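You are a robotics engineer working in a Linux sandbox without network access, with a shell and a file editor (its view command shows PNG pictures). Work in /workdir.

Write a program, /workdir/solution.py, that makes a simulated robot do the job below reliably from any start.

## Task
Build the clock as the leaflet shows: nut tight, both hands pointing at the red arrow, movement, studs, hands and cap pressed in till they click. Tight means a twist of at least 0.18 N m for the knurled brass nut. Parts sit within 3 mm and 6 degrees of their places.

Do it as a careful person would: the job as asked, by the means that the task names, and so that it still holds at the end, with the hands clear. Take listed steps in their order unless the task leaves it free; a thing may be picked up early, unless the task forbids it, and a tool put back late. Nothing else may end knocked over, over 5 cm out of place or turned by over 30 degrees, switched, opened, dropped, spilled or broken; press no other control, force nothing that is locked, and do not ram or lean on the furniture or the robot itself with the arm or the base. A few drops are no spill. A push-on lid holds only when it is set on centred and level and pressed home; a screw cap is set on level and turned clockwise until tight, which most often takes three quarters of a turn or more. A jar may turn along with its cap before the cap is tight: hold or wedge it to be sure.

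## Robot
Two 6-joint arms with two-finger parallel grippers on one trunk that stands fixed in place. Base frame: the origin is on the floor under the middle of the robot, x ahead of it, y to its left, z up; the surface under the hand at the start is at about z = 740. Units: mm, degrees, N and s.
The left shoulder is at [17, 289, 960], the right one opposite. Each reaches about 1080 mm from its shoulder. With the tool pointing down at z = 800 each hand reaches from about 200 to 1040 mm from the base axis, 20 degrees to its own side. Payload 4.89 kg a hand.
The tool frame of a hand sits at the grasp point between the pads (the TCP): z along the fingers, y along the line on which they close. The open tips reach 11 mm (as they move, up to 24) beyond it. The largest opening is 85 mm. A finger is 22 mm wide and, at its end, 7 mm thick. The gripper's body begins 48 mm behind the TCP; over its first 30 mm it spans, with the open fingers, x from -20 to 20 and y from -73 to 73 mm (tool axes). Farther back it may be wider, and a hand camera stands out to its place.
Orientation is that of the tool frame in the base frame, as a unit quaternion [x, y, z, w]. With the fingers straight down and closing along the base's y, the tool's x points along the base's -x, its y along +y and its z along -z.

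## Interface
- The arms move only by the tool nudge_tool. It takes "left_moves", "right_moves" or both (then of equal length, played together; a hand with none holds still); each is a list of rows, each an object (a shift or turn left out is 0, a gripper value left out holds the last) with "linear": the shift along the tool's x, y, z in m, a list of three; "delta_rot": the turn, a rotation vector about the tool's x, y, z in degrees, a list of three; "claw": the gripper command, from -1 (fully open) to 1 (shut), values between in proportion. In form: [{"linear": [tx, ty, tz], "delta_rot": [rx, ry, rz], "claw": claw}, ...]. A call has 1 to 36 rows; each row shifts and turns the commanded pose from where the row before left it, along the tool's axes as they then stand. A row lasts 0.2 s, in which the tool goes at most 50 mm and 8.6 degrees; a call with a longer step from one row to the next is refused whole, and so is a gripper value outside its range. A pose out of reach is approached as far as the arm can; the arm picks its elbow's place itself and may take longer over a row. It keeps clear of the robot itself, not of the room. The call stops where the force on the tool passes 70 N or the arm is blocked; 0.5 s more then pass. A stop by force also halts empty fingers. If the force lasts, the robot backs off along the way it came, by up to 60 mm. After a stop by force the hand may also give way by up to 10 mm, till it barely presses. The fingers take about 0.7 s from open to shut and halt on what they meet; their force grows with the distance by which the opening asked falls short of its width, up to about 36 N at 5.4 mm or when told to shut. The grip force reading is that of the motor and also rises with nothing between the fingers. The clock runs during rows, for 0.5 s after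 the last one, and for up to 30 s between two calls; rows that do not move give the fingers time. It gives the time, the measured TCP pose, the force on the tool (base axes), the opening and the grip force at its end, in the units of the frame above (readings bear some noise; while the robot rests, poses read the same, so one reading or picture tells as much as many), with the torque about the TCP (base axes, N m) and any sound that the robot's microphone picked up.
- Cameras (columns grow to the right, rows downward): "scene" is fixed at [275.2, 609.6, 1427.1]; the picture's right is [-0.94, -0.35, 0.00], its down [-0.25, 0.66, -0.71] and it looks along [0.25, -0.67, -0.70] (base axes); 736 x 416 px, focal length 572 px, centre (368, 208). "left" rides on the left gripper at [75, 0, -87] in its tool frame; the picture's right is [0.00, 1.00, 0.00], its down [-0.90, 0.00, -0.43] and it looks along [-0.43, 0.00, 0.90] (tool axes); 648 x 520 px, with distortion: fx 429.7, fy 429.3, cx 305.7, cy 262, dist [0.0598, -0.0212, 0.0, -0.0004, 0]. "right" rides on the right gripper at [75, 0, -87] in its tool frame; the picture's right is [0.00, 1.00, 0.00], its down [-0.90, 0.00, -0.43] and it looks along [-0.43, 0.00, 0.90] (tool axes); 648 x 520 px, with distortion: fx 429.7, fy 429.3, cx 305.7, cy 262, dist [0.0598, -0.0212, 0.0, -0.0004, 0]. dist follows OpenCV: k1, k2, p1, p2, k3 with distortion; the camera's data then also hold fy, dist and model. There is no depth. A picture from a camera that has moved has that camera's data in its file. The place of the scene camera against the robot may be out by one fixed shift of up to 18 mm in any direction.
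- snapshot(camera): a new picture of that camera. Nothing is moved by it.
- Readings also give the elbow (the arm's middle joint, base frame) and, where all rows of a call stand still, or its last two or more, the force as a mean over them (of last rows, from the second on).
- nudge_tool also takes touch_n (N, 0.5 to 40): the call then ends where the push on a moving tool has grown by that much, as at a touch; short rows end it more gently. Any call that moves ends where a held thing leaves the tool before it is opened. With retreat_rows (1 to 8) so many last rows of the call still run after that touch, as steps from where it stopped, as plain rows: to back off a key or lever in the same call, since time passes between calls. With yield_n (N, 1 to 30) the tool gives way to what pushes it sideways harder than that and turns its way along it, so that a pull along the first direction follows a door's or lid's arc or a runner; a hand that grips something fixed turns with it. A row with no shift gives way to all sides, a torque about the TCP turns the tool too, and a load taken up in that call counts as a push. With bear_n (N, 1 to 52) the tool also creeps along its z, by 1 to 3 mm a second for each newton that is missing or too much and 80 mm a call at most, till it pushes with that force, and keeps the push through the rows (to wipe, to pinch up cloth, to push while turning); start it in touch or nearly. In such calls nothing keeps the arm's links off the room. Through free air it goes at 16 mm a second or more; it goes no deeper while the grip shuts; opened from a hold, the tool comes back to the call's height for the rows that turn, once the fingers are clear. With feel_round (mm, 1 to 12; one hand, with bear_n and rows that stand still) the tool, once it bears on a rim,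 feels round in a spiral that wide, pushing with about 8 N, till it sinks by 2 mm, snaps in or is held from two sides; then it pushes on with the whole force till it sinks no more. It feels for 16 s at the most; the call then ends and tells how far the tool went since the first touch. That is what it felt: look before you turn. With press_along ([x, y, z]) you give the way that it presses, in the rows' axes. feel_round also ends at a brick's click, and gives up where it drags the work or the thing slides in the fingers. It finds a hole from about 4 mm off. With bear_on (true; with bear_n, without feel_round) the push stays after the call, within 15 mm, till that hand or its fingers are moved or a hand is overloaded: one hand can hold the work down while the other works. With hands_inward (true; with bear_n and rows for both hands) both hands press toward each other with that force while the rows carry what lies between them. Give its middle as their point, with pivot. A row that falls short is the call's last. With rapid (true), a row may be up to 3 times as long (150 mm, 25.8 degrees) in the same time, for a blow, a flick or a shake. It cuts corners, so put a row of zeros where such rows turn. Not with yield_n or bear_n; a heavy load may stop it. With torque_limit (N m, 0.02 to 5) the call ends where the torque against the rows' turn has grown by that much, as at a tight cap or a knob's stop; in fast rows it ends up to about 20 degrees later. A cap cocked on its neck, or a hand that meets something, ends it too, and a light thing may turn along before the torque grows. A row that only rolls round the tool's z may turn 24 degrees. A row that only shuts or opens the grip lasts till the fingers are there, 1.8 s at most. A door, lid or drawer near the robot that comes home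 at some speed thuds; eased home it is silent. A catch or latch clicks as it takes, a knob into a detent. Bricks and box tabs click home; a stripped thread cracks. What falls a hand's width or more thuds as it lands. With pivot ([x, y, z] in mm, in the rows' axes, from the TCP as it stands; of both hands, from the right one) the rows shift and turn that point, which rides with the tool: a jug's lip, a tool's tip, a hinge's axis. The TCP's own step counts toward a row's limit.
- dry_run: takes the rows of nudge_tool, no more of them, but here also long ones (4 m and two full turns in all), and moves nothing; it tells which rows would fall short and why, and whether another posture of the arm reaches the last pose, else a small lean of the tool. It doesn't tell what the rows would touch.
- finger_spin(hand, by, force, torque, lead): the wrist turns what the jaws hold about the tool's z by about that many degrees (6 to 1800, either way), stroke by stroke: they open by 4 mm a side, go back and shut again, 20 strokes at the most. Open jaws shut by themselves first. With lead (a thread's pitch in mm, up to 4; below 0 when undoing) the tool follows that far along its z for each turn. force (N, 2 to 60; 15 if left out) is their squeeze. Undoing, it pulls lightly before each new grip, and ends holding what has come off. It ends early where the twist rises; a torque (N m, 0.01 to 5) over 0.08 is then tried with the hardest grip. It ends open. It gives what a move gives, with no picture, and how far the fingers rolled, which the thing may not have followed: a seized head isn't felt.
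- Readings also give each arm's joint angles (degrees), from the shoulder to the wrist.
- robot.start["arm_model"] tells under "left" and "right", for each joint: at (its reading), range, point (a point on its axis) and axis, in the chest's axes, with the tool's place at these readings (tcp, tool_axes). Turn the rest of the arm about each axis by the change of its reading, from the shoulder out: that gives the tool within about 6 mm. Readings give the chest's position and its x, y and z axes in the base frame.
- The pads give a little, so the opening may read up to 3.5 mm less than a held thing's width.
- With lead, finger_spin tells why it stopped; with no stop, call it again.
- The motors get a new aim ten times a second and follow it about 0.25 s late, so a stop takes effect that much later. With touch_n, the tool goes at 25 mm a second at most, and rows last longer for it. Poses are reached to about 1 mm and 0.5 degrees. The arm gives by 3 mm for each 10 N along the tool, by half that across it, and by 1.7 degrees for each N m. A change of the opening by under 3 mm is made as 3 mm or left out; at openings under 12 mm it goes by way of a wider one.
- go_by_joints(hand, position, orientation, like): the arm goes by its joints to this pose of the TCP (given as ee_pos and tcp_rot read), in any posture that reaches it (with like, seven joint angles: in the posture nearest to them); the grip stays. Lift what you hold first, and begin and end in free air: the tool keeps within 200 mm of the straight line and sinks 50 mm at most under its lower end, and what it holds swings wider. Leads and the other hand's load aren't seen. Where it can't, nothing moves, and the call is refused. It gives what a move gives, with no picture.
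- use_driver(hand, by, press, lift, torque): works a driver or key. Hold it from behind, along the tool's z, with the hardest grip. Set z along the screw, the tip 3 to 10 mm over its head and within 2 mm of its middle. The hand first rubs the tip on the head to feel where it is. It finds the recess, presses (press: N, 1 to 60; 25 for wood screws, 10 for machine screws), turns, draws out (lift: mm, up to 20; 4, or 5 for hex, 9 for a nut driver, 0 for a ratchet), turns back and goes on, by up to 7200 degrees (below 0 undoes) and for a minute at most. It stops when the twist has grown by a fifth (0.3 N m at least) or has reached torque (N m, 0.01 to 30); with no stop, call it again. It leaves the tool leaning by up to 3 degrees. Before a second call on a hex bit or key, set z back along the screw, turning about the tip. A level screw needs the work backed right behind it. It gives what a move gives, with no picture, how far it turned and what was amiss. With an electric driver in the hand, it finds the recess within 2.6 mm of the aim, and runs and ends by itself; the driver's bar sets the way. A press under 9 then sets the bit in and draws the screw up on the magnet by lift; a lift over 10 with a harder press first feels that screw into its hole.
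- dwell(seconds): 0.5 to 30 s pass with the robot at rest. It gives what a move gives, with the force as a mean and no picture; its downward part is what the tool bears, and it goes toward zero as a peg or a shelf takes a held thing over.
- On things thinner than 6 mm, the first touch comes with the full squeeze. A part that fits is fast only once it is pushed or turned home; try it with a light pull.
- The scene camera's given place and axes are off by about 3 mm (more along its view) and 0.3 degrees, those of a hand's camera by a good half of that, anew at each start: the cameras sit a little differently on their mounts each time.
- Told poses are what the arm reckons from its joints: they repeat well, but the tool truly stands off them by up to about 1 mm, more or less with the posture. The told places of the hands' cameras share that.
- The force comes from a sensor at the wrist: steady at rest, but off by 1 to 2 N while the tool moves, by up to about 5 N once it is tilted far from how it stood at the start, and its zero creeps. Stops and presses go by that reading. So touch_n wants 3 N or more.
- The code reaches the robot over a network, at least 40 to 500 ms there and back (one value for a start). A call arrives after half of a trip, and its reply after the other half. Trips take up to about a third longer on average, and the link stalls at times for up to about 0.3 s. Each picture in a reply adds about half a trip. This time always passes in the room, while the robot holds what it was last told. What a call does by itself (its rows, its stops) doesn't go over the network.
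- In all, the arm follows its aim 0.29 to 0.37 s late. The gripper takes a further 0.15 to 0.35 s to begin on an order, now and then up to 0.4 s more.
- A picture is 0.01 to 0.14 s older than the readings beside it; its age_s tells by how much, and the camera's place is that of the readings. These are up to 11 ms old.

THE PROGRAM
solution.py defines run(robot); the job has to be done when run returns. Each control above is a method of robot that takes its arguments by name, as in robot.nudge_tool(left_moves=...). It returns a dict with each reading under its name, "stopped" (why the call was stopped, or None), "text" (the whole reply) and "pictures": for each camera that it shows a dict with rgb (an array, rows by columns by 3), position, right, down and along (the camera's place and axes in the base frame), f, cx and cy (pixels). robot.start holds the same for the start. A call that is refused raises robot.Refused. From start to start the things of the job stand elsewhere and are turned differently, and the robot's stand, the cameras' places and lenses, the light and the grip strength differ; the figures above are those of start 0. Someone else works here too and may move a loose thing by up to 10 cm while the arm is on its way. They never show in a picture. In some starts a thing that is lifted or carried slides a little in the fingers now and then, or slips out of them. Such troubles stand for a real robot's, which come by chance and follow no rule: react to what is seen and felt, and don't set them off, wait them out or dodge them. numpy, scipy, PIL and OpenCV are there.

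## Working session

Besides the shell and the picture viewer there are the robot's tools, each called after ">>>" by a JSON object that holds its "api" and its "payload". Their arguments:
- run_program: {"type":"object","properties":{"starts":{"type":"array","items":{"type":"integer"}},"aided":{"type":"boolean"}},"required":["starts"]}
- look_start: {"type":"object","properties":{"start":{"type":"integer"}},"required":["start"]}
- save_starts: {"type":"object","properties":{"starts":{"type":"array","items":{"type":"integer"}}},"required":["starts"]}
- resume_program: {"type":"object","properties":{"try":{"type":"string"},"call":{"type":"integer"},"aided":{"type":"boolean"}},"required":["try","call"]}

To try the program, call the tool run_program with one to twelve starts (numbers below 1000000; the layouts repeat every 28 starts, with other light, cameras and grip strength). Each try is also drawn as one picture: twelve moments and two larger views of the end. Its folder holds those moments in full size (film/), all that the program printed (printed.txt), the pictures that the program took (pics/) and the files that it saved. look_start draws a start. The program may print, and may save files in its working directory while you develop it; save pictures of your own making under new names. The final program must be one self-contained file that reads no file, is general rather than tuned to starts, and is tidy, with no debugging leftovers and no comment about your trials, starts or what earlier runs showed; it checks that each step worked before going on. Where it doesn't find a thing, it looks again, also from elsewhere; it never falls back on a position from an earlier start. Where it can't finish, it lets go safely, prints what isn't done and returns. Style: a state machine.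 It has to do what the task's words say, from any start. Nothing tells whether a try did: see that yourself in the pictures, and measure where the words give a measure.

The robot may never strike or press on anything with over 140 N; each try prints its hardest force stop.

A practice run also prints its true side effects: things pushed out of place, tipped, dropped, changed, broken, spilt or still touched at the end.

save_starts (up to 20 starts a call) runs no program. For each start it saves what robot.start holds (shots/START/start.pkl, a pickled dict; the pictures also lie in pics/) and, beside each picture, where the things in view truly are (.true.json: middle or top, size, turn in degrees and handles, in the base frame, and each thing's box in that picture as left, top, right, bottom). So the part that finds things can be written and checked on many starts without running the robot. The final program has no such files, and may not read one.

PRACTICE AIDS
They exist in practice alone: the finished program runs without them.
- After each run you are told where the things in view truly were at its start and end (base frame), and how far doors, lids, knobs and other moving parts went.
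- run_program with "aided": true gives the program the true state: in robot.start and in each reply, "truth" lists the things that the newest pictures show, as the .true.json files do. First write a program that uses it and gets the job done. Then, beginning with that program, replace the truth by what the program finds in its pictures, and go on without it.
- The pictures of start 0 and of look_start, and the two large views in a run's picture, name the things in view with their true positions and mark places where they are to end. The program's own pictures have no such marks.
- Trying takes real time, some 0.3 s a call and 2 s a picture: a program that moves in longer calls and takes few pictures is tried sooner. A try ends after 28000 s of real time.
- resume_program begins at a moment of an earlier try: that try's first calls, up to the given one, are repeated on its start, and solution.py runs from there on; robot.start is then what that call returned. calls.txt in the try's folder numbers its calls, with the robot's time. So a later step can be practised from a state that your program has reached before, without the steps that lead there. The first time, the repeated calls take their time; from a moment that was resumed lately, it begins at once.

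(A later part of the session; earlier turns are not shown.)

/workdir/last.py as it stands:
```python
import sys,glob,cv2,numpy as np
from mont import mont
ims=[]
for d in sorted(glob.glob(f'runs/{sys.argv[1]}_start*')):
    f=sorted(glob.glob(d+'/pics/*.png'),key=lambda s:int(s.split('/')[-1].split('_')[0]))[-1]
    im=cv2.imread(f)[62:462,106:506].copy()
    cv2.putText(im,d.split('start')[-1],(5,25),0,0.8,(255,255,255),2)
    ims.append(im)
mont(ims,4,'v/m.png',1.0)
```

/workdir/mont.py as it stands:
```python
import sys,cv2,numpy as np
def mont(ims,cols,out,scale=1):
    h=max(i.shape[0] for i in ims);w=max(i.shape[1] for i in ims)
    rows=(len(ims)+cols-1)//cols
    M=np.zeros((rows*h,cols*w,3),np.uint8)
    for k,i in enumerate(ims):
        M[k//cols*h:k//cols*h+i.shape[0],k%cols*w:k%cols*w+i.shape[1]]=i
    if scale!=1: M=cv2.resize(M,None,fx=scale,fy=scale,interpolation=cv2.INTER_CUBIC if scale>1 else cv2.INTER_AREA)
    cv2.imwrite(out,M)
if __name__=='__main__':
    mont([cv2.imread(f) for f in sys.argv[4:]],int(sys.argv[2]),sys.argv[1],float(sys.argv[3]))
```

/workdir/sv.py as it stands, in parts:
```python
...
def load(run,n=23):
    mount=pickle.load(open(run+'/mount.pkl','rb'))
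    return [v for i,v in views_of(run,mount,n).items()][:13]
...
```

>>> {"api": "run_program", "payload": {"starts": [203,212,213,214,215,216,217,218,219,220,221,222]}}

```text
start 203: the program ran to its end; ended at 1138 s after 644 calls; force stops 0; side effects: none; picture: runs/053_start203/film.png
truly, at the start (base frame, mm): marbled clock dial middle [695.0, -23.0, 748.0], turned 19.0 degrees; yellow centre cover middle [778.0, 255.0, 745.0], turned -178.0 degrees; steel washer middle [784.0, -287.0, 758.0], turned -90.0 degrees; small orange stud middle [645.0, 276.0, 748.0], turned 19.0 degrees; large teal stud middle [548.0, 132.0, 750.0], turned 2.0 degrees; small orange stud middle [596.0, 147.0, 748.0], turned -52.0 degrees; small orange stud middle [676.0, 239.0, 760.0], turned -92.0 degrees; small orange stud middle [675.0, 197.0, 760.0], turned -92.0 degrees; large teal stud middle [674.0, 156.0, 760.0], turned -92.0 degrees; small orange stud middle [588.0, -175.0, 748.0], turned 111.0 degrees; small orange stud middle [607.0, -231.0, 748.0], turned 57.0 degrees; large teal stud middle [566.0, -321.0, 750.0], turned 27.0 degrees; large teal stud middle [683.0, -178.0, 760.0], turned -90.0 degrees; small orange stud middle [683.0, -220.0, 760.0], turned -90.0 degrees; small orange stud middle [659.0, -341.0, 750.0], turned -142.0 degrees; clock movement middle [764.0, 149.0, 766.0], turned -67.0 degrees
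truly, at the end (base frame, mm): marbled clock dial middle [690.0, -22.0, 748.0], turned 19.0 degrees; yellow centre cover middle [690.0, -22.0, 762.0], turned 169.0 degrees; steel washer middle [690.0, -22.0, 769.0], turned -90.0 degrees; small orange stud middle [676.0, -98.0, 758.0], turned 97.0 degrees; large teal stud middle [716.0, -95.0, 758.0], turned -11.0 degrees; small orange stud middle [614.0, -8.0, 758.0], turned 111.0 degrees; small orange stud middle [740.0, 36.0, 758.0], turned -106.0 degrees; large teal stud middle [763.0, 3.0, 758.0], turned -87.0 degrees; small orange stud middle [632.0, 28.0, 758.0], turned -67.0 degrees; large teal stud middle [617.0, -48.0, 758.0], turned 46.0 degrees; large teal stud middle [665.0, 50.0, 758.0], turned -85.0 degrees; small orange stud middle [705.0, 53.0, 758.0], turned -86.0 degrees; small orange stud middle [640.0, -81.0, 758.0], turned -20.0 degrees; clock movement middle [690.0, -22.0, 773.0], turned 19.0 degrees; knurled brass nut middle [690.0, -22.0, 774.0], turned 83.0 degrees; short hour hand middle [684.0, -5.0, 782.0], turned 20.0 degrees
real time 1815 s, cpu 211 s

start 212: the program ran to its end; ended at 1177 s after 516 calls; force stops 0; side effects: none; picture: runs/053_start212/film.png
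truly, at the start (base frame, mm): marbled clock dial middle [834.0, -37.0, 748.0], turned -96.0 degrees; yellow centre cover middle [837.0, 180.0, 745.0], turned 30.0 degrees; steel washer middle [856.0, -288.0, 758.0], turned -90.0 degrees; small orange stud middle [604.0, 217.0, 748.0], turned -152.0 degrees; large teal stud middle [606.0, 170.0, 750.0], turned -115.0 degrees; small orange stud middle [645.0, 28.0, 748.0], turned -56.0 degrees; small orange stud middle [715.0, 272.0, 760.0], turned -66.0 degrees; small orange stud middle [732.0, 233.0, 760.0], turned -66.0 degrees; large teal stud middle [749.0, 195.0, 760.0], turned -66.0 degrees; small orange stud middle [637.0, -128.0, 748.0], turned -39.0 degrees; small orange stud middle [609.0, -235.0, 748.0], turned 25.0 degrees; large teal stud middle [656.0, -251.0, 750.0], turned 89.0 degrees; large teal stud middle [737.0, -181.0, 760.0], turned -91.0 degrees; small orange stud middle [737.0, -223.0, 760.0], turned -91.0 degrees; small orange stud middle [689.0, -362.0, 750.0], turned -73.0 degrees; clock movement middle [733.0, 107.0, 766.0], turned -71.0 degrees
truly, at the end (base frame, mm): marbled clock dial middle [831.0, -37.0, 748.0], turned -96.0 degrees; yellow centre cover middle [831.0, -37.0, 762.0], turned 23.0 degrees; small orange stud middle [877.0, 25.0, 758.0], turned -136.0 degrees; large teal stud middle [755.0, -29.0, 758.0], turned -120.0 degrees; small orange stud middle [761.0, -68.0, 758.0], turned 51.0 degrees; small orange stud middle [786.0, -99.0, 758.0], turned -72.0 degrees; small orange stud middle [862.0, -108.0, 758.0], turned 138.0 degrees; large teal stud middle [823.0, -114.0, 758.0], turned 48.0 degrees; small orange stud middle [770.0, 9.0, 758.0], turned -66.0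 degrees; small orange stud middle [801.0, 33.0, 758.0], turned -91.0 degrees; large teal stud middle [840.0, 39.0, 758.0], turned 8.0 degrees; large teal stud middle [908.0, -46.0, 758.0], turned 159.0 degrees; small orange stud middle [893.0, -83.0, 758.0], turned -82.0 degrees; small orange stud middle [902.0, -6.0, 758.0], turned -54.0 degrees; clock movement middle [831.0, -37.0, 773.0], turned -96.0 degrees; knurled brass nut middle [831.0, -37.0, 774.0], turned -17.0 degrees
real time 1620 s, cpu 145 s

start 213: the program ran to its end; ended at 1304 s after 682 calls; force stops 0; side effects: none; picture: runs/053_start213/film.png
truly, at the start (base frame, mm): marbled clock dial middle [765.0, -34.0, 748.0], turned -177.0 degrees; yellow centre cover middle [542.0, 20.0, 745.0], turned 84.0 degrees; steel washer middle [827.0, -311.0, 758.0], turned -73.0 degrees; small orange stud middle [634.0, 231.0, 760.0], turned -91.0 degrees; large teal stud middle [475.0, 123.0, 750.0], turned -136.0 degrees; small orange stud middle [606.0, 115.0, 748.0], turned 150.0 degrees; small orange stud middle [676.0, 231.0, 760.0], turned -91.0 degrees; small orange stud middle [710.0, 210.0, 748.0], turned 41.0 degrees; large teal stud middle [675.0, 147.0, 760.0], turned -91.0 degrees; small orange stud middle [490.0, -64.0, 748.0], turned -65.0 degrees; small orange stud middle [570.0, -247.0, 748.0], turned 65.0 degrees; large teal stud middle [647.0, -184.0, 750.0], turned -58.0 degrees; large teal stud middle [565.0, -72.0, 760.0], turned -87.0 degrees; small orange stud middle [602.0, -117.0, 748.0], turned -99.0 degrees; small orange stud middle [569.0, -156.0, 760.0], turned -87.0 degrees; clock movement middle [741.0, 123.0, 758.0], turned 72.0 degrees
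truly, at the end (base frame, mm): marbled clock dial middle [765.0, -34.0, 748.0], turned -177.0 degrees; yellow centre cover middle [765.0, -35.0, 762.0], turned 87.0 degrees; small orange stud middle [697.0, 1.0, 758.0], turned -133.0 degrees; large teal stud middle [762.0, 43.0, 758.0], turned -133.0 degrees; small orange stud middle [830.0, 7.0, 758.0], turned 28.0 degrees; small orange stud middle [700.0, -76.0, 758.0], turned -104.0 degrees; small orange stud middle [834.0, -69.0, 758.0], turned 115.0 degrees; large teal stud middle [769.0, -111.0, 758.0], turned -104.0 degrees; small orange stud middle [807.0, -99.0, 758.0], turned 101.0 degrees; small orange stud middle [724.0, 31.0, 758.0], turned -104.0 degrees; large teal stud middle [842.0, -31.0, 758.0], turned 125.0 degrees; large teal stud middle [688.0, -38.0, 758.0], turned -84.0 degrees; small orange stud middle [801.0, 34.0, 758.0], turned -79.0 degrees; small orange stud middle [730.0, -102.0, 758.0], turned -84.0 degrees; knurled brass nut middle [765.0, -34.0, 774.0], turned 125.0 degrees; short hour hand middle [766.0, -53.0, 782.0], turned -177.0 degrees
real time 1775 s, cpu 186 s

start 214: the program ran to its end; ended at 1204 s after 569 calls; force stops 0; side effects: none; picture: runs/053_start214/film.png
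truly, at the start (base frame, mm): marbled clock dial middle [605.0, 48.0, 748.0], turned -90.0 degrees; yellow centre cover middle [833.0, 308.0, 745.0], turned 143.0 degrees; steel washer middle [765.0, -232.0, 758.0], turned -77.0 degrees; small orange stud middle [562.0, 350.0, 748.0], turned -110.0 degrees; large teal stud middle [464.0, 250.0, 750.0], turned 80.0 degrees; small orange stud middle [524.0, 201.0, 748.0], turned 138.0 degrees; small orange stud middle [681.0, 331.0, 748.0], turned 42.0 degrees; small orange stud middle [687.0, 226.0, 748.0], turned -31.0 degrees; large teal stud middle [633.0, 188.0, 760.0], turned -90.0 degrees; small orange stud middle [547.0, -75.0, 750.0], turned 76.0 degrees; small orange stud middle [529.0, -177.0, 750.0], turned -56.0 degrees; large teal stud middle [608.0, -263.0, 760.0], turned -82.0 degrees; large teal stud middle [661.0, -93.0, 750.0], turned -88.0 degrees; small orange stud middle [644.0, -215.0, 760.0], turned -82.0 degrees; small orange stud middle [650.0, -257.0, 760.0], turned -82.0 degrees; clock movement middle [764.0, 101.0, 758.0], turned -176.0 degrees
truly, at the end (base frame, mm): marbled clock dial middle [604.0, 46.0, 748.0], turned -89.0 degrees; yellow centre cover middle [603.0, 45.0, 762.0], turned 128.0 degrees; small orange stud middle [641.0, 113.0, 758.0], turned 79.0 degrees; large teal stud middle [603.0, 123.0, 758.0], turned 113.0 degrees; small orange stud middle [537.0, 6.0, 758.0], turned 66.0 degrees; small orange stud middle [564.0, 112.0, 758.0], turned 95.0 degrees; small orange stud middle [670.0, 85.0, 758.0], turned 71.0 degrees; large teal stud middle [681.0, 47.0, 758.0], turned -105.0 degrees; small orange stud middle [566.0, -22.0, 758.0], turned 75.0 degrees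; small orange stud middle [536.0, 83.0, 758.0], turned -124.0 degrees; large teal stud middle [527.0, 45.0, 758.0], turned -67.0 degrees; large teal stud middle [605.0, -31.0, 758.0], turned -87.0 degrees; small orange stud middle [671.0, 8.0, 758.0], turned -66.0 degrees; small orange stud middle [643.0, -21.0, 758.0], turned -81.0 degrees; knurled brass nut middle [604.0, 46.0, 774.0], turned -84.0 degrees; short hour hand middle [622.0, 46.0, 782.0], turned -89.0 degrees
real time 1680 s, cpu 149 s

start 215: the program ran to its end; ended at 1447 s after 674 calls; force stops 0; side effects: none; picture: runs/053_start215/film.png
truly, at the start (base frame, mm): marbled clock dial middle [673.0, 25.0, 748.0], turned -89.0 degrees; yellow centre cover middle [752.0, 271.0, 745.0], turned -32.0 degrees; steel washer middle [738.0, -219.0, 758.0], turned -86.0 degrees; small orange stud middle [574.0, 317.0, 748.0], turned 36.0 degrees; large teal stud middle [431.0, 159.0, 750.0], turned -13.0 degrees; small orange stud middle [588.0, 184.0, 760.0], turned -90.0 degrees; small orange stud middle [664.0, 255.0, 748.0], turned -121.0 degrees; small orange stud middle [667.0, 214.0, 748.0], turned 80.0 degrees; large teal stud middle [630.0, 184.0, 760.0], turned -90.0 degrees; small orange stud middle [533.0, -74.0, 748.0], turned 154.0 degrees; small orange stud middle [540.0, -148.0, 750.0], turned -180.0 degrees; large teal stud middle [368.0, -82.0, 750.0], turned -10.0 degrees; large teal stud middle [672.0, -125.0, 750.0], turned 90.0 degrees; small orange stud middle [633.0, -170.0, 760.0], turned -90.0 degrees; small orange stud middle [633.0, -212.0, 760.0], turned -90.0 degrees; clock movement middle [729.0, 182.0, 758.0], turned -174.0 degrees
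truly, at the end (base frame, mm): marbled clock dial middle [673.0, 24.0, 748.0], turned -90.0 degrees; yellow centre cover middle [673.0, 24.0, 762.0], turned -50.0 degrees; small orange stud middle [634.0, 91.0, 758.0], turned 113.0 degrees; large teal stud middle [672.0, -53.0, 758.0], turned -14.0 degrees; small orange stud middle [739.0, -14.0, 758.0], turned -135.0 degrees; small orange stud middle [739.0, 63.0, 758.0], turned 175.0 degrees; small orange stud middle [711.0, 91.0, 758.0], turned 80.0 degrees; large teal stud middle [750.0, 24.0, 758.0], turned -105.0 degrees; small orange stud middle [606.0, -14.0, 758.0], turned -113.0 degrees; small orange stud middle [606.0, 63.0, 758.0], turned 59.0 degrees; large teal stud middle [596.0, 24.0, 758.0], turned -11.0 degrees; large teal stud middle [673.0, 101.0, 758.0], turned 9.0 degrees; small orange stud middle [711.0, -42.0, 758.0], turned -74.0 degrees; small orange stud middle [634.0, -42.0, 758.0], turned -74.0 degrees; knurled brass nut middle [673.0, 24.0, 774.0], turned -147.0 degrees; short hour hand middle [691.0, 25.0, 782.0], turned -88.0 degrees
real time 1926 s, cpu 159 s

start 216: the program ran to its end; ended at 1315 s after 650 calls; force stops 0; side effects: none; picture: runs/053_start216/film.png
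truly, at the start (base frame, mm): marbled clock dial middle [794.0, 26.0, 748.0], turned 81.0 degrees; yellow centre cover middle [692.0, 359.0, 745.0], turned 111.0 degrees; steel washer middle [835.0, -233.0, 758.0], turned -99.0 degrees; small orange stud middle [653.0, 322.0, 748.0], turned -103.0 degrees; large teal stud middle [552.0, 267.0, 750.0], turned -87.0 degrees; small orange stud middle [640.0, 207.0, 748.0], turned -99.0 degrees; small orange stud middle [752.0, 312.0, 748.0], turned -85.0 degrees; small orange stud middle [732.0, 223.0, 760.0], turned -88.0 degrees; large teal stud middle [733.0, 181.0, 760.0], turned -88.0 degrees; small orange stud middle [618.0, -112.0, 748.0], turned -148.0 degrees; small orange stud middle [653.0, -155.0, 750.0], turned 12.0 degrees; large teal stud middle [615.0, -231.0, 750.0], turned -24.0 degrees; large teal stud middle [733.0, -128.0, 760.0], turned -90.0 degrees; small orange stud middle [733.0, -170.0, 760.0], turned -90.0 degrees; small orange stud middle [733.0, -212.0, 760.0], turned -90.0 degrees; clock movement middle [840.0, 215.0, 758.0], turned 134.0 degrees
truly, at the end (base frame, mm): marbled clock dial middle [793.0, 25.0, 748.0], turned 82.0 degrees; yellow centre cover middle [793.0, 25.0, 762.0], turned 99.0 degrees; small orange stud middle [746.0, -36.0, 758.0], turned 103.0 degrees; large teal stud middle [782.0, -51.0, 758.0], turned -95.0 degrees; small orange stud middle [722.0, -4.0, 758.0], turned 163.0 degrees; small orange stud middle [822.0, -47.0, 758.0], turned 106.0 degrees; small orange stud middle [765.0, 96.0, 758.0], turned -97.0 degrees; large teal stud middle [805.0, 101.0, 758.0], turned -82.0 degrees; small orange stud middle [865.0, 53.0, 758.0], turned -126.0 degrees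; small orange stud middle [854.0, -23.0, 758.0], turned 144.0 degrees; large teal stud middle [870.0, 13.0, 758.0], turned -122.0 degrees; large teal stud middle [717.0, 36.0, 758.0], turned -83.0 degrees; small orange stud middle [733.0, 73.0, 758.0], turned -82.0 degrees; small orange stud middle [841.0, 85.0, 758.0], turned 53.0 degrees; knurled brass nut middle [793.0, 25.0, 774.0], turned -7.0 degrees; short hour hand middle [775.0, 27.0, 782.0], turned 83.0 degrees
real time 1892 s, cpu 284 s

start 217: the program ran to its end; ended at 1621 s after 786 calls; force stops 0; side effects: none; picture: runs/053_start217/film.png
truly, at the start (base frame, mm): marbled clock dial middle [722.0, 22.0, 748.0], turned -102.0 degrees; yellow centre cover middle [515.0, 97.0, 745.0], turned -20.0 degrees; steel washer middle [754.0, -235.0, 758.0], turned -93.0 degrees; small orange stud middle [530.0, 322.0, 748.0], turned -172.0 degrees; large teal stud middle [579.0, 220.0, 760.0], turned -91.0 degrees; small orange stud middle [524.0, 159.0, 748.0], turned -42.0 degrees; small orange stud middle [648.0, 309.0, 748.0], turned -6.0 degrees; small orange stud middle [621.0, 219.0, 760.0], turned -91.0 degrees; large teal stud middle [683.0, 183.0, 750.0], turned -118.0 degrees; small orange stud middle [507.0, -75.0, 748.0], turned -95.0 degrees; small orange stud middle [501.0, -153.0, 750.0], turned 145.0 degrees; large teal stud middle [530.0, -275.0, 750.0], turned 172.0 degrees; large teal stud middle [653.0, -162.0, 760.0], turned -93.0 degrees; small orange stud middle [650.0, -204.0, 760.0], turned -93.0 degrees; small orange stud middle [636.0, -291.0, 750.0], turned -51.0 degrees; clock movement middle [793.0, 232.0, 758.0], turned 25.0 degrees
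truly, at the end (base frame, mm): marbled clock dial middle [722.0, 22.0, 748.0], turned -103.0 degrees; yellow centre cover middle [722.0, 22.0, 762.0], turned -22.0 degrees; steel washer middle [722.0, 21.0, 769.0], turned -100.0 degrees; small orange stud middle [796.0, 44.0, 758.0], turned 128.0 degrees; large teal stud middle [705.0, -53.0, 758.0], turned -104.0 degrees; small orange stud middle [649.0, -1.0, 758.0], turned -126.0 degrees; small orange stud middle [700.0, 95.0, 758.0], turned 93.0 degrees; small orange stud middle [779.0, -31.0, 758.0], turned -60.0 degrees; large teal stud middle [740.0, 97.0, 758.0], turned -45.0 degrees; small orange stud middle [670.0, -35.0, 758.0], turned -65.0 degrees; small orange stud middle [666.0, 74.0, 758.0], turned 81.0 degrees; large teal stud middle [647.0, 39.0, 758.0], turned 174.0 degrees; large teal stud middle [798.0, 4.0, 758.0], turned -91.0 degrees; small orange stud middle [745.0, -52.0, 758.0], turned -91.0 degrees; small orange stud middle [775.0, 78.0, 758.0], turned -109.0 degrees; knurled brass nut middle [722.0, 22.0, 774.0], turned 152.0 degrees
real time 2170 s, cpu 338 s

start 218: the program ran to its end; ended at 1187 s after 623 calls; force stops 0; side effects: none; picture: runs/053_start218/film.png
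truly, at the start (base frame, mm): marbled clock dial middle [692.0, 15.0, 748.0], turned -86.0 degrees; yellow centre cover middle [538.0, 205.0, 745.0], turned -159.0 degrees; steel washer middle [764.0, -259.0, 758.0], turned -85.0 degrees; small orange stud middle [615.0, 313.0, 748.0], turned -147.0 degrees; large teal stud middle [627.0, 203.0, 760.0], turned -79.0 degrees; small orange stud middle [541.0, 137.0, 748.0], turned -116.0 degrees; small orange stud middle [660.0, 253.0, 760.0], turned -79.0 degrees; small orange stud middle [704.0, 235.0, 747.0], turned 21.0 degrees; large teal stud middle [676.0, 170.0, 760.0], turned -79.0 degrees; small orange stud middle [538.0, -99.0, 748.0], turned 164.0 degrees; small orange stud middle [558.0, -157.0, 748.0], turned -4.0 degrees; large teal stud middle [591.0, -212.0, 760.0], turned -90.0 degrees; large teal stud middle [672.0, -120.0, 750.0], turned -94.0 degrees; small orange stud middle [633.0, -170.0, 760.0], turned -90.0 degrees; small orange stud middle [674.0, -234.0, 750.0], turned 69.0 degrees; clock movement middle [777.0, 246.0, 758.0], turned -85.0 degrees
truly, at the end (base frame, mm): marbled clock dial middle [688.0, 11.0, 748.0], turned -85.0 degrees; yellow centre cover middle [688.0, 11.0, 762.0], turned -172.0 degrees; steel washer middle [688.0, 11.0, 769.0], turned -42.0 degrees; small orange stud middle [643.0, 74.0, 758.0], turned 87.0 degrees; large teal stud middle [695.0, -66.0, 758.0], turned -89.0 degrees; small orange stud middle [625.0, -34.0, 758.0], turned 61.0 degrees; small orange stud middle [733.0, -52.0, 758.0], turned -73.0 degrees; small orange stud middle [720.0, 81.0, 758.0], turned -16.0 degrees; large teal stud middle [765.0, 18.0, 758.0], turned -89.0 degrees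; small orange stud middle [656.0, -59.0, 758.0], turned -107.0 degrees; small orange stud middle [751.0, 56.0, 758.0], turned -130.0 degrees; large teal stud middle [611.0, 4.0, 758.0], turned -84.0 degrees; large teal stud middle [681.0, 88.0, 758.0], turned 50.0 degrees; small orange stud middle [758.0, -21.0, 758.0], turned -69.0 degrees; small orange stud middle [618.0, 43.0, 758.0], turned 162.0 degrees; knurled brass nut middle [688.0, 11.0, 774.0], turned -37.0 degrees
real time 1698 s, cpu 141 s

start 219: the program ran to its end; ended at 1161 s after 627 calls; force stops 0; side effects: none; picture: runs/053_start219/film.png
truly, at the start (base frame, mm): marbled clock dial middle [471.0, 45.0, 748.0], turned -6.0 degrees; yellow centre cover middle [708.0, 292.0, 745.0], turned -177.0 degrees; steel washer middle [741.0, -205.0, 758.0], turned -88.0 degrees; small orange stud middle [530.0, 302.0, 748.0], turned -167.0 degrees; large teal stud middle [552.0, 250.0, 750.0], turned 104.0 degrees; small orange stud middle [506.0, 211.0, 748.0], turned -47.0 degrees; small orange stud middle [638.0, 333.0, 748.0], turned 95.0 degrees; small orange stud middle [673.0, 233.0, 748.0], turned -6.0 degrees; large teal stud middle [633.0, 188.0, 760.0], turned -90.0 degrees; small orange stud middle [514.0, -122.0, 748.0], turned -89.0 degrees; small orange stud middle [547.0, -153.0, 750.0], turned 56.0 degrees; large teal stud middle [462.0, -168.0, 750.0], turned 161.0 degrees; large teal stud middle [634.0, -137.0, 760.0], turned -90.0 degrees; small orange stud middle [634.0, -179.0, 760.0], turned -90.0 degrees; small orange stud middle [666.0, -225.0, 750.0], turned 127.0 degrees; clock movement middle [780.0, 47.0, 758.0], turned 64.0 degrees
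truly, at the end (base frame, mm): marbled clock dial middle [470.0, 42.0, 748.0], turned -8.0 degrees; yellow centre cover middle [469.0, 42.0, 762.0], turned 142.0 degrees; small orange stud middle [423.0, -18.0, 758.0], turned -114.0 degrees; large teal stud middle [394.0, 53.0, 758.0], turned 119.0 degrees; small orange stud middle [541.0, 72.0, 758.0], turned 165.0 degrees; small orange stud middle [409.0, 90.0, 758.0], turned 123.0 degrees; small orange stud middle [441.0, 114.0, 758.0], turned 97.0 degrees; large teal stud middle [546.0, 32.0, 758.0], turned -98.0 degrees; small orange stud middle [531.0, -5.0, 758.0], turned -58.0 degrees; small orange stud middle [499.0, -29.0, 758.0], turned 100.0 degrees; large teal stud middle [481.0, 119.0, 758.0], turned 169.0 degrees; large teal stud middle [460.0, -34.0, 758.0], turned -83.0 degrees; small orange stud middle [517.0, 103.0, 758.0], turned -82.0 degrees; small orange stud middle [399.0, 13.0, 758.0], turned 90.0 degrees; knurled brass nut middle [470.0, 42.0, 774.0], turned -99.0 degrees; short hour hand middle [472.0, 61.0, 782.0], turned -7.0 degrees
real time 1683 s, cpu 125 s

start 220: the program ran to its end; ended at 1314 s after 591 calls; force stops 0; side effects: none; picture: runs/053_start220/film.png
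truly, at the start (base frame, mm): marbled clock dial middle [697.0, -66.0, 748.0], turned -91.0 degrees; yellow centre cover middle [649.0, 247.0, 745.0], turned -150.0 degrees; steel washer middle [694.0, -381.0, 758.0], turned -100.0 degrees; small orange stud middle [463.0, 181.0, 748.0], turned -100.0 degrees; large teal stud middle [463.0, 139.0, 750.0], turned -99.0 degrees; small orange stud middle [479.0, 35.0, 748.0], turned 109.0 degrees; small orange stud middle [562.0, 179.0, 760.0], turned -87.0 degrees; small orange stud middle [564.0, 137.0, 760.0], turned -87.0 degrees; large teal stud middle [567.0, 95.0, 760.0], turned -87.0 degrees; small orange stud middle [471.0, -200.0, 748.0], turned 10.0 degrees; small orange stud middle [532.0, -291.0, 760.0], turned -87.0 degrees; large teal stud middle [446.0, -322.0, 750.0], turned -73.0 degrees; large teal stud middle [571.0, -247.0, 760.0], turned -87.0 degrees; small orange stud middle [574.0, -289.0, 760.0], turned -87.0 degrees; small orange stud middle [565.0, -367.0, 748.0], turned 116.0 degrees; clock movement middle [688.0, 96.0, 758.0], turned -175.0 degrees
truly, at the end (base frame, mm): marbled clock dial middle [697.0, -65.0, 748.0], turned -91.0 degrees; yellow centre cover middle [697.0, -65.0, 762.0], turned -169.0 degrees; small orange stud middle [737.0, 0.0, 758.0], turned 121.0 degrees; large teal stud middle [620.0, -64.0, 758.0], turned 0.0 degrees; small orange stud middle [632.0, -25.0, 758.0], turned 123.0 degrees; small orange stud middle [630.0, -102.0, 758.0], turned -88.0 degrees; small orange stud middle [763.0, -105.0, 758.0], turned -119.0 degrees; large teal stud middle [774.0, -67.0, 758.0], turned -88.0 degrees; small orange stud middle [660.0, 2.0, 758.0], turned -110.0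 degrees; small orange stud middle [657.0, -131.0, 758.0], turned -88.0 degrees; large teal stud middle [699.0, 12.0, 758.0], turned -59.0 degrees; large teal stud middle [696.0, -142.0, 758.0], turned -89.0 degrees; small orange stud middle [734.0, -133.0, 758.0], turned -73.0 degrees; small orange stud middle [765.0, -28.0, 758.0], turned -127.0 degrees; clock movement middle [697.0, -65.0, 773.0], turned -91.0 degrees; knurled brass nut middle [697.0, -65.0, 774.0], turned -172.0 degrees
real time 1739 s, cpu 125 s

start 221: the program ran to its end; ended at 1226 s after 613 calls; force stops 0; side effects: none; picture: runs/053_start221/film.png
truly, at the start (base frame, mm): marbled clock dial middle [626.0, -38.0, 748.0], turned 93.0 degrees; yellow centre cover middle [815.0, -22.0, 745.0], turned -91.0 degrees; steel washer middle [798.0, -252.0, 758.0], turned -112.0 degrees; small orange stud middle [597.0, 256.0, 748.0], turned 96.0 degrees; large teal stud middle [593.0, 167.0, 760.0], turned -94.0 degrees; small orange stud middle [594.0, 94.0, 748.0], turned -19.0 degrees; small orange stud middle [660.0, 236.0, 748.0], turned -45.0 degrees; small orange stud middle [755.0, 213.0, 748.0], turned 39.0 degrees; large teal stud middle [706.0, 127.0, 750.0], turned 126.0 degrees; small orange stud middle [641.0, -178.0, 760.0], turned -90.0 degrees; small orange stud middle [594.0, -198.0, 748.0], turned 161.0 degrees; large teal stud middle [531.0, -270.0, 750.0], turned 167.0 degrees; large teal stud middle [683.0, -178.0, 760.0], turned -90.0 degrees; small orange stud middle [719.0, -237.0, 748.0], turned -30.0 degrees; small orange stud middle [706.0, -294.0, 750.0], turned -144.0 degrees; clock movement middle [780.0, 147.0, 758.0], turned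 74.0 degrees
truly, at the end (base frame, mm): marbled clock dial middle [625.0, -39.0, 748.0], turned 93.0 degrees; yellow centre cover middle [625.0, -38.0, 762.0], turned -88.0 degrees; steel washer middle [624.0, -39.0, 769.0], turned -124.0 degrees; small orange stud middle [689.0, 3.0, 758.0], turned 59.0 degrees; large teal stud middle [702.0, -35.0, 758.0], turned -91.0 degrees; small orange stud middle [560.0, -80.0, 758.0], turned 92.0 degrees; small orange stud middle [666.0, -103.0, 758.0], turned -116.0 degrees; small orange stud middle [660.0, 30.0, 758.0], turned 128.0 degrees; large teal stud middle [621.0, 38.0, 758.0], turned 114.0 degrees; small orange stud middle [556.0, -3.0, 758.0], turned -72.0 degrees; small orange stud middle [693.0, -74.0, 758.0], turned -136.0 degrees; large teal stud middle [628.0, -116.0, 758.0], turned 170.0 degrees; large teal stud middle [548.0, -42.0, 758.0], turned -87.0 degrees; small orange stud middle [589.0, -107.0, 758.0], turned -97.0 degrees; small orange stud middle [583.0, 26.0, 758.0], turned -48.0 degrees; knurled brass nut middle [625.0, -39.0, 774.0], turned 79.0 degrees
real time 1743 s, cpu 199 s

start 222: the program ran to its end; ended at 1175 s after 619 calls; force stops 0; side effects: none; picture: runs/053_start222/film.png
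truly, at the start (base frame, mm): marbled clock dial middle [616.0, -54.0, 748.0], turned 4.0 degrees; yellow centre cover middle [681.0, 230.0, 745.0], turned -142.0 degrees; steel washer middle [784.0, -280.0, 758.0], turned -92.0 degrees; small orange stud middle [616.0, 261.0, 748.0], turned 35.0 degrees; large teal stud middle [520.0, 140.0, 760.0], turned -73.0 degrees; small orange stud middle [532.0, 100.0, 760.0], turned -73.0 degrees; small orange stud middle [643.0, 202.0, 748.0], turned 170.0 degrees; small orange stud middle [684.0, 136.0, 748.0], turned 75.0 degrees; large teal stud middle [735.0, 114.0, 750.0], turned 88.0 degrees; small orange stud middle [532.0, -198.0, 748.0], turned -120.0 degrees; small orange stud middle [520.0, -246.0, 748.0], turned 65.0 degrees; large teal stud middle [584.0, -314.0, 760.0], turned -92.0 degrees; large teal stud middle [628.0, -231.0, 760.0], turned -92.0 degrees; small orange stud middle [661.0, -311.0, 748.0], turned -159.0 degrees; small orange stud middle [626.0, -315.0, 760.0], turned -92.0 degrees; clock movement middle [764.0, -47.0, 758.0], turned -110.0 degrees
truly, at the end (base frame, mm): marbled clock dial middle [612.0, -57.0, 748.0], turned 0.0 degrees; yellow centre cover middle [613.0, -57.0, 762.0], turned -160.0 degrees; steel washer middle [612.0, -57.0, 769.0], turned -100.0 degrees; small orange stud middle [546.0, -19.0, 758.0], turned 126.0 degrees; large teal stud middle [613.0, -134.0, 758.0], turned -88.0 degrees; small orange stud middle [651.0, 10.0, 758.0], turned -73.0 degrees; small orange stud middle [546.0, -96.0, 758.0], turned -124.0 degrees; small orange stud middle [651.0, -123.0, 758.0], turned 110.0 degrees; large teal stud middle [689.0, -57.0, 758.0], turned 74.0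 degrees; small orange stud middle [679.0, -95.0, 758.0], turned -164.0 degrees; small orange stud middle [574.0, -124.0, 758.0], turned -137.0 degrees; large teal stud middle [535.0, -58.0, 758.0], turned -92.0 degrees; large teal stud middle [612.0, 20.0, 758.0], turned -91.0 degrees; small orange stud middle [574.0, 9.0, 758.0], turned -148.0 degrees; small orange stud middle [679.0, -18.0, 758.0], turned -121.0 degrees; clock movement middle [612.0, -57.0, 773.0], turned 0.0 degrees
real time 1715 s, cpu 150 s
```

```bash
cd /workdir; for d in runs/053_start*; do echo "== $d clicks $(grep -c 'heard.*snap' $d/notes.txt) | $(grep twist_nut $d/notes.txt | sed 's/.*() //' | tr '\n' ';') $(grep -E 'fit_seat (hour|minute)' $d/notes.txt | tail -2 | sed 's/.*turn/turn/' | tr '\n' ' ')"; grep -E '^\[[0-9]+\] [a-zT][^ ]' $d/notes.txt | grep -v '^\[[0-9]*\] TIGHTEN' | cut -c1-130; done; python3 last.py 053
```

```text
== runs/053_start203 clicks 10 | True 0.14 ; turn 2.2 turn 0.5 
[55] movement: it doesn't go into its seat
[643] The clock is built.
== runs/053_start212 clicks 13 | True 0.34 ; turn -0.4 turn -0.2 
[515] The clock is built.
== runs/053_start213 clicks 11 | True 0.32 ; turn -1.1 turn 0.5 
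[173] teal stud at 12 o'clock: the fingers closed to 0 mm, not to 21 mm
[364] orange stud at 5 o'clock: it slipped out of the fingers
[484] orange stud at 8 o'clock: it slipped out of the fingers
[681] The clock is built.
== runs/053_start214 clicks 10 | True 0.33 ; turn 0.7 turn 0.8 
[210] teal stud at 6 o'clock: the fingers closed to 0 mm, not to 21 mm
[568] The clock is built.
== runs/053_start215 clicks 14 | True 0.18 ; turn 1.7 turn 1.7 
[560] orange stud at 11 o'clock: a move fell short: stopped in row 6 (left hand): the held thing left the tool
[673] The clock is built.
== runs/053_start216 clicks 10 | True 0.11 ; turn 0.5 turn 0.9 
[36] movement: the movement doesn't lie as it was seen
[66] movement: the fingers met something 6 mm too early
[649] The clock is built.
== runs/053_start217 clicks 12 | True 0.21 ; turn 0.7 turn 1.1 
[41] movement: a move fell short: stopped in row 6 (left hand): the held thing left the tool
[430] orange stud at 4 o'clock: it slipped out of the fingers
[465] orange stud at 4 o'clock: a move fell short: stopped in row 18 (right hand): the held thing left the tool
[611] orange stud at 10 o'clock: a move fell short: stopped in row 6 (right hand): the held thing left the tool
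[700] hour hand: a move fell short: stopped in row 1 (right hand): the held thing left the tool
[785] The clock is built.
== runs/053_start218 clicks 12 | True 0.13 ; turn -0.0 turn -0.3 
[622] The clock is built.
== runs/053_start219 clicks 8 | True 0.18 ; turn 2.1 turn 0.3 
[626] The clock is built.
== runs/053_start220 clicks 13 | True 0.16 ; turn 1.6 turn -0.1 
[590] The clock is built.
== runs/053_start221 clicks 10 | True 0.34 ; turn 1.5 turn 0.9 
[417] orange stud at 8 o'clock: a move fell short: stopped in row 1 (left hand): the held thing left the tool
[612] The clock is built.
== runs/053_start222 clicks 11 | True 0.23 ; turn 0.7 turn 0.4 
[351] orange stud at 4 o'clock: the orange stud doesn't lie as it was seen
[618] The clock is built.
```

View /workdir/v/m.png

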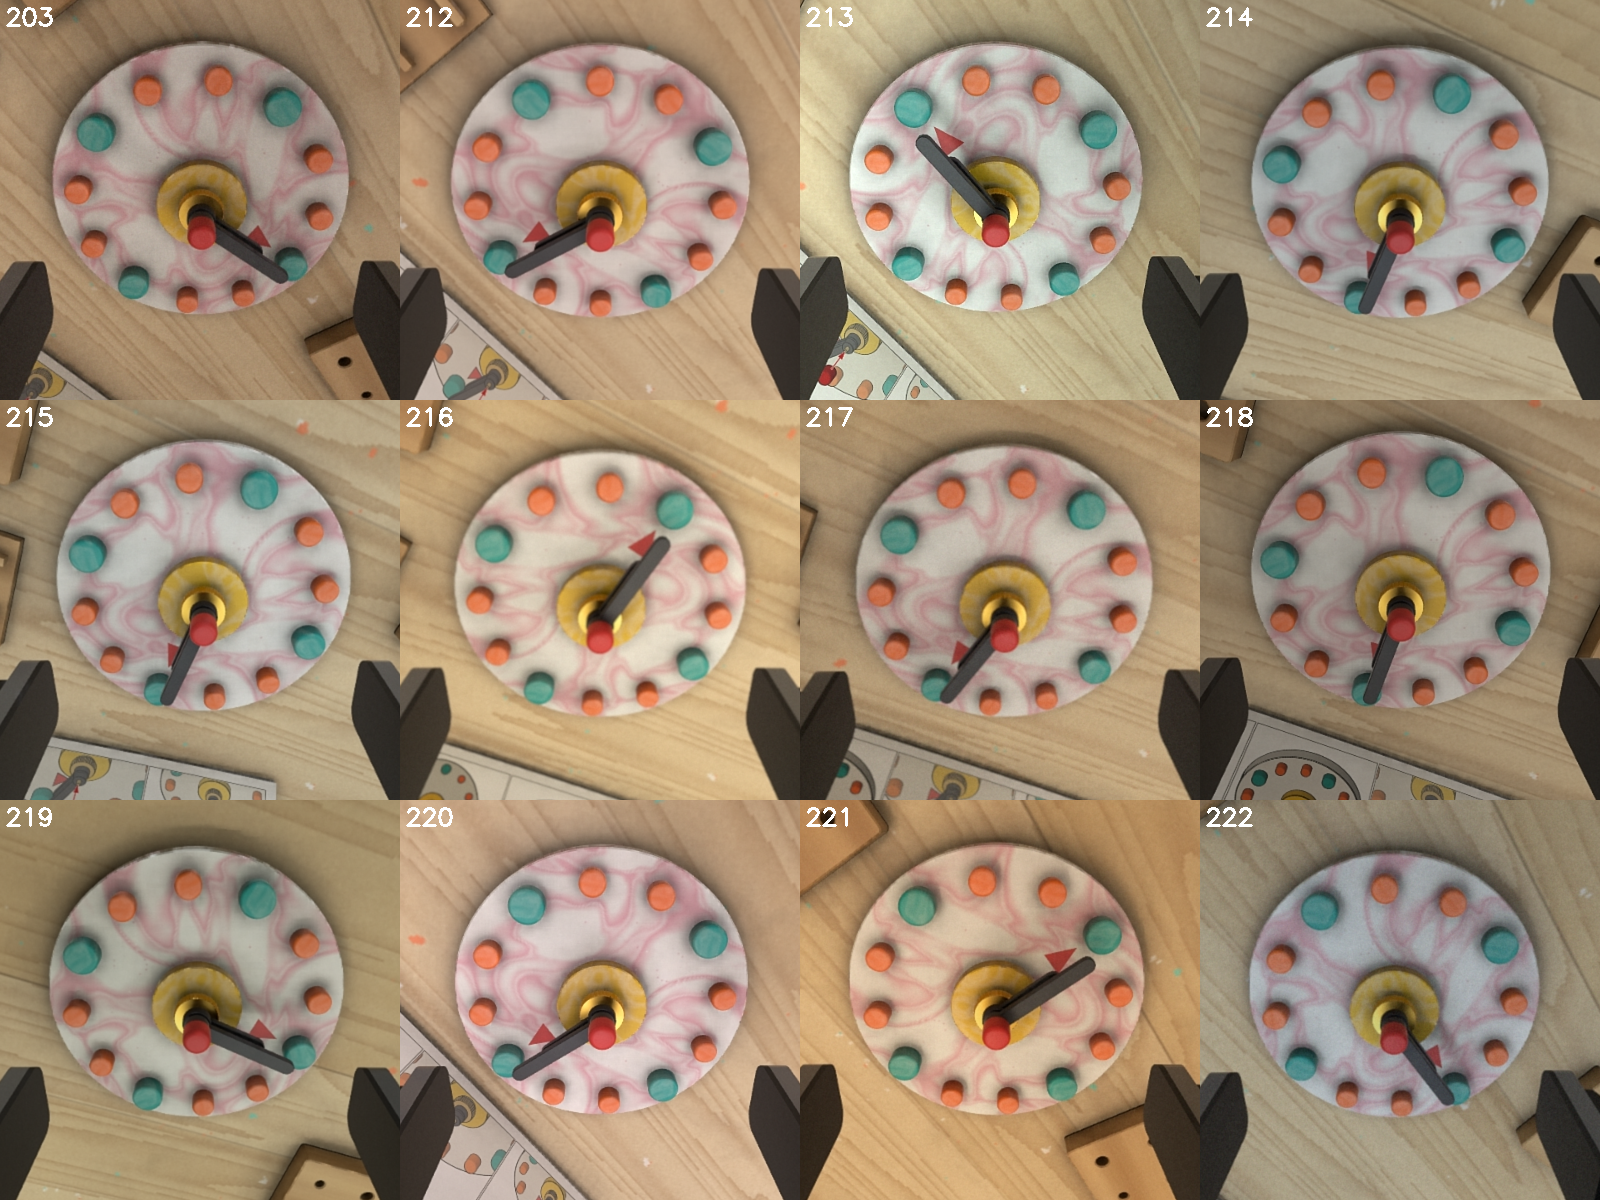

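```bash
cd /workdir; cat > twv.py <<'E'
import glob,pickle,re,sys,numpy as np
for d in sorted(glob.glob(f'runs/{sys.argv[1]}_start*')):
    log=[]
    with open(d+'/log.pkl','rb') as f:
        try:
            while True:
                n,kw,r=pickle.load(f); r.pop('pictures',None); log.append((n,kw,r))
        except EOFError: pass
    clicks=sum(any(l.startswith('heard') and 'snap' in l for l in r['text'].splitlines()) for n,kw,r in log[1:])
    other={l[:50] for n,kw,r in log[1:] for l in r['text'].splitlines() if l.startswith('heard') and 'snap' not in l}
    tw=[];F=0
    for n,kw,r in log:
        for h in ('left','right'):
            rows=kw.get(h+'_moves') or []
            if len(rows)==4 and 'delta_rot' in rows[0] and abs(rows[0]['delta_rot'][2]-2)<0.01 and abs(rows[2]['delta_rot'][2]-2)<0.01:
                tw.append(r[h+'_torque'][2]); F=r[h+'_grasp_force']
    print(d[9:],'clicks',clicks,'grip %.0f'%F,'max %.2f'%max(tw),'n>0.18: %d/%d'%(sum(t>0.18 for t in tw),len(tw)),other or '')
    if len(sys.argv)>2 and max(tw)<0.31:
        for i in range(0,len(tw),12): print('    ',' '.join('%2.0f'%(100*t) for t in tw[i:i+12]))
E
python3 twv.py 053 v | cut -c1-200
```

```text
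start203 clicks 16 grip 29 max 0.25 n>0.18: 28/60 
     13 17 15 14 20 19 14 17 18 18 20 19
     14 16 19 18 20 23 16 12 18 17 16 24
     17 14 17 21 14 21 21 15 12 20 18 21
     20 16 17 22 22 22 25 19 14 19 19 18
     24 19 14 21 18 19 24 21 12 18 19 14
start212 clicks 16 grip 40 max 0.34 n>0.18: 10/11 
start213 clicks 16 grip 44 max 0.32 n>0.18: 7/9 
start214 clicks 16 grip 39 max 0.33 n>0.18: 5/6 
start215 clicks 16 grip 28 max 0.31 n>0.18: 51/60 
start216 clicks 16 grip 23 max 0.22 n>0.18: 10/60 
      6 12  9 14 17 13 11 19 21 10 12 14
     15 19 15 17 12 16 14 14 18 15 10 14
     16 17 22 18 11 14 17 17 17 19 13 13
     18 17 17 22 16 13 21 17 18 22 17 12
     18 14 17 21 16 13 18 16 15 21 17 11
start217 clicks 16 grip 36 max 0.30 n>0.18: 37/60 
      9 20 22 17 19 30 18 16 23 19 20 27
     18 16 19 20 14 28 24 14 16 25 18 19
     28 18 14 23 22 20 26 19 12 19 21 16
     26 24 14 18 20 22 24 22 14 16 20 19
     22 29 17 17 18 23 23 30 18 16 23 21
start218 clicks 16 grip 23 max 0.23 n>0.18: 16/60 
     16 19 12 12 18 14 16 20 16 13 14 16
     11 20 18 13 14 16 16 18 19 14 11 17
     14 16 20 17 15 16 18 14 20 18 11 16
     17 13 19 20 16 15 19 17 16 20 16 14
     17 17 21 23 17 15 20 17 20 23 19 13
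start219 clicks 16 grip 26 max 0.27 n>0.18: 46/60 
      6 15 18 22 16 14 22 21 15 19 21 19
     20 26 19 15 23 22 18 23 21 16 19 22
     21 24 21 18 19 21 23 23 25 20 17 22
     21 23 27 23 19 21 21 19 24 25 17 20
     24 18 26 23 21 23 23 22 25 25 21 18
start220 clicks 16 grip 25 max 0.28 n>0.18: 36/60 
     17 14 13 19 24 20 17 17 19 18 21 19
     15 17 20 19 21 21 17 14 19 22 22 23
     16 14 16 12 19 25 21 13 18 20 17 24
     22 15 20 19 21 25 23 17 16 22 23 24
     28 16 18 21 22 23 26 19 13 20 19 16
start221 clicks 16 grip 34 max 0.34 n>0.18: 2/2 
start222 clicks 16 grip 35 max 0.31 n>0.18: 46/60 
```

```bash
cd /workdir; cat > tz.py <<'E'
import glob,pickle,re,sys,numpy as np
for d in sorted(glob.glob(f'runs/{sys.argv[1]}_start*')):
    log=[]
    with open(d+'/log.pkl','rb') as f:
        try:
            while True:
                n,kw,r=pickle.load(f); r.pop('pictures',None); log.append((n,kw,r))
        except EOFError: pass
    idx=[(i,h) for i,(n,kw,r) in enumerate(log) for h in ('left','right') for rows in [kw.get(h+'_moves') or []] if len(rows)==4 and 'delta_rot' in rows[0] and abs(rows[0]['delta_rot'][2]-2)<0.01 and abs(rows[2]['delta_rot'][2]-2)<0.01]
    h=idx[0][1]
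    z=[log[i][2][h+'_torque'][2] for i in range(idx[0][0]-12,idx[-1][0]+5) if log[i][0]=='nudge_tool' and log[i][2][h+'_finger_gap']>34]
    print(d[9:],'open-finger twist',np.round(z,3)[:14])
E
python3 tz.py 053; ls exp
```

```text
start203 open-finger twist [ 0.01  0.    0.02  0.02  0.01  0.01  0.    0.   -0.01  0.    0.    0.
  0.01  0.  ]
start212 open-finger twist [-0.02 -0.02 -0.01 -0.02 -0.01 -0.01 -0.01 -0.03]
start213 open-finger twist [ 0.    0.01  0.    0.    0.01  0.01  0.01 -0.01]
start214 open-finger twist [ 0.01  0.    0.01  0.01  0.    0.    0.01 -0.02]
start215 open-finger twist [0.02 0.02 0.02 0.01 0.01 0.02 0.01 0.02 0.01 0.02 0.01 0.01 0.   0.01]
start216 open-finger twist [-0.02 -0.02 -0.03 -0.03 -0.01 -0.01 -0.02  0.   -0.02 -0.02 -0.02 -0.02
 -0.02 -0.01]
start217 open-finger twist [ 0.    0.    0.    0.    0.   -0.01  0.   -0.01 -0.02 -0.01 -0.02 -0.01
 -0.01  0.  ]
start218 open-finger twist [-0.01 -0.01 -0.01  0.01  0.   -0.01 -0.01 -0.01 -0.01 -0.02 -0.01 -0.02
 -0.02 -0.01]
start219 open-finger twist [ 0.    0.    0.   -0.01  0.01  0.    0.01  0.    0.    0.02 -0.01 -0.01
  0.   -0.01]
start220 open-finger twist [0.   0.03 0.03 0.02 0.03 0.02 0.01 0.01 0.   0.02 0.02 0.02 0.05 0.01]
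start221 open-finger twist [0.02 0.02 0.01 0.02 0.   0.01 0.   0.  ]
start222 open-finger twist [-0.02 -0.01 -0.03 -0.02 -0.01 -0.05 -0.01 -0.02 -0.03 -0.02 -0.01  0.
 -0.01 -0.01]
common.py
drop.py
e1.py
e2.py
e3.py
e4.py
edge.py
few.py
hard.py
lift.py
nutw.py
nutx.py
nuty.py
nutz.py
old33.py
once.py
s1.py
some.py
trace.py
```

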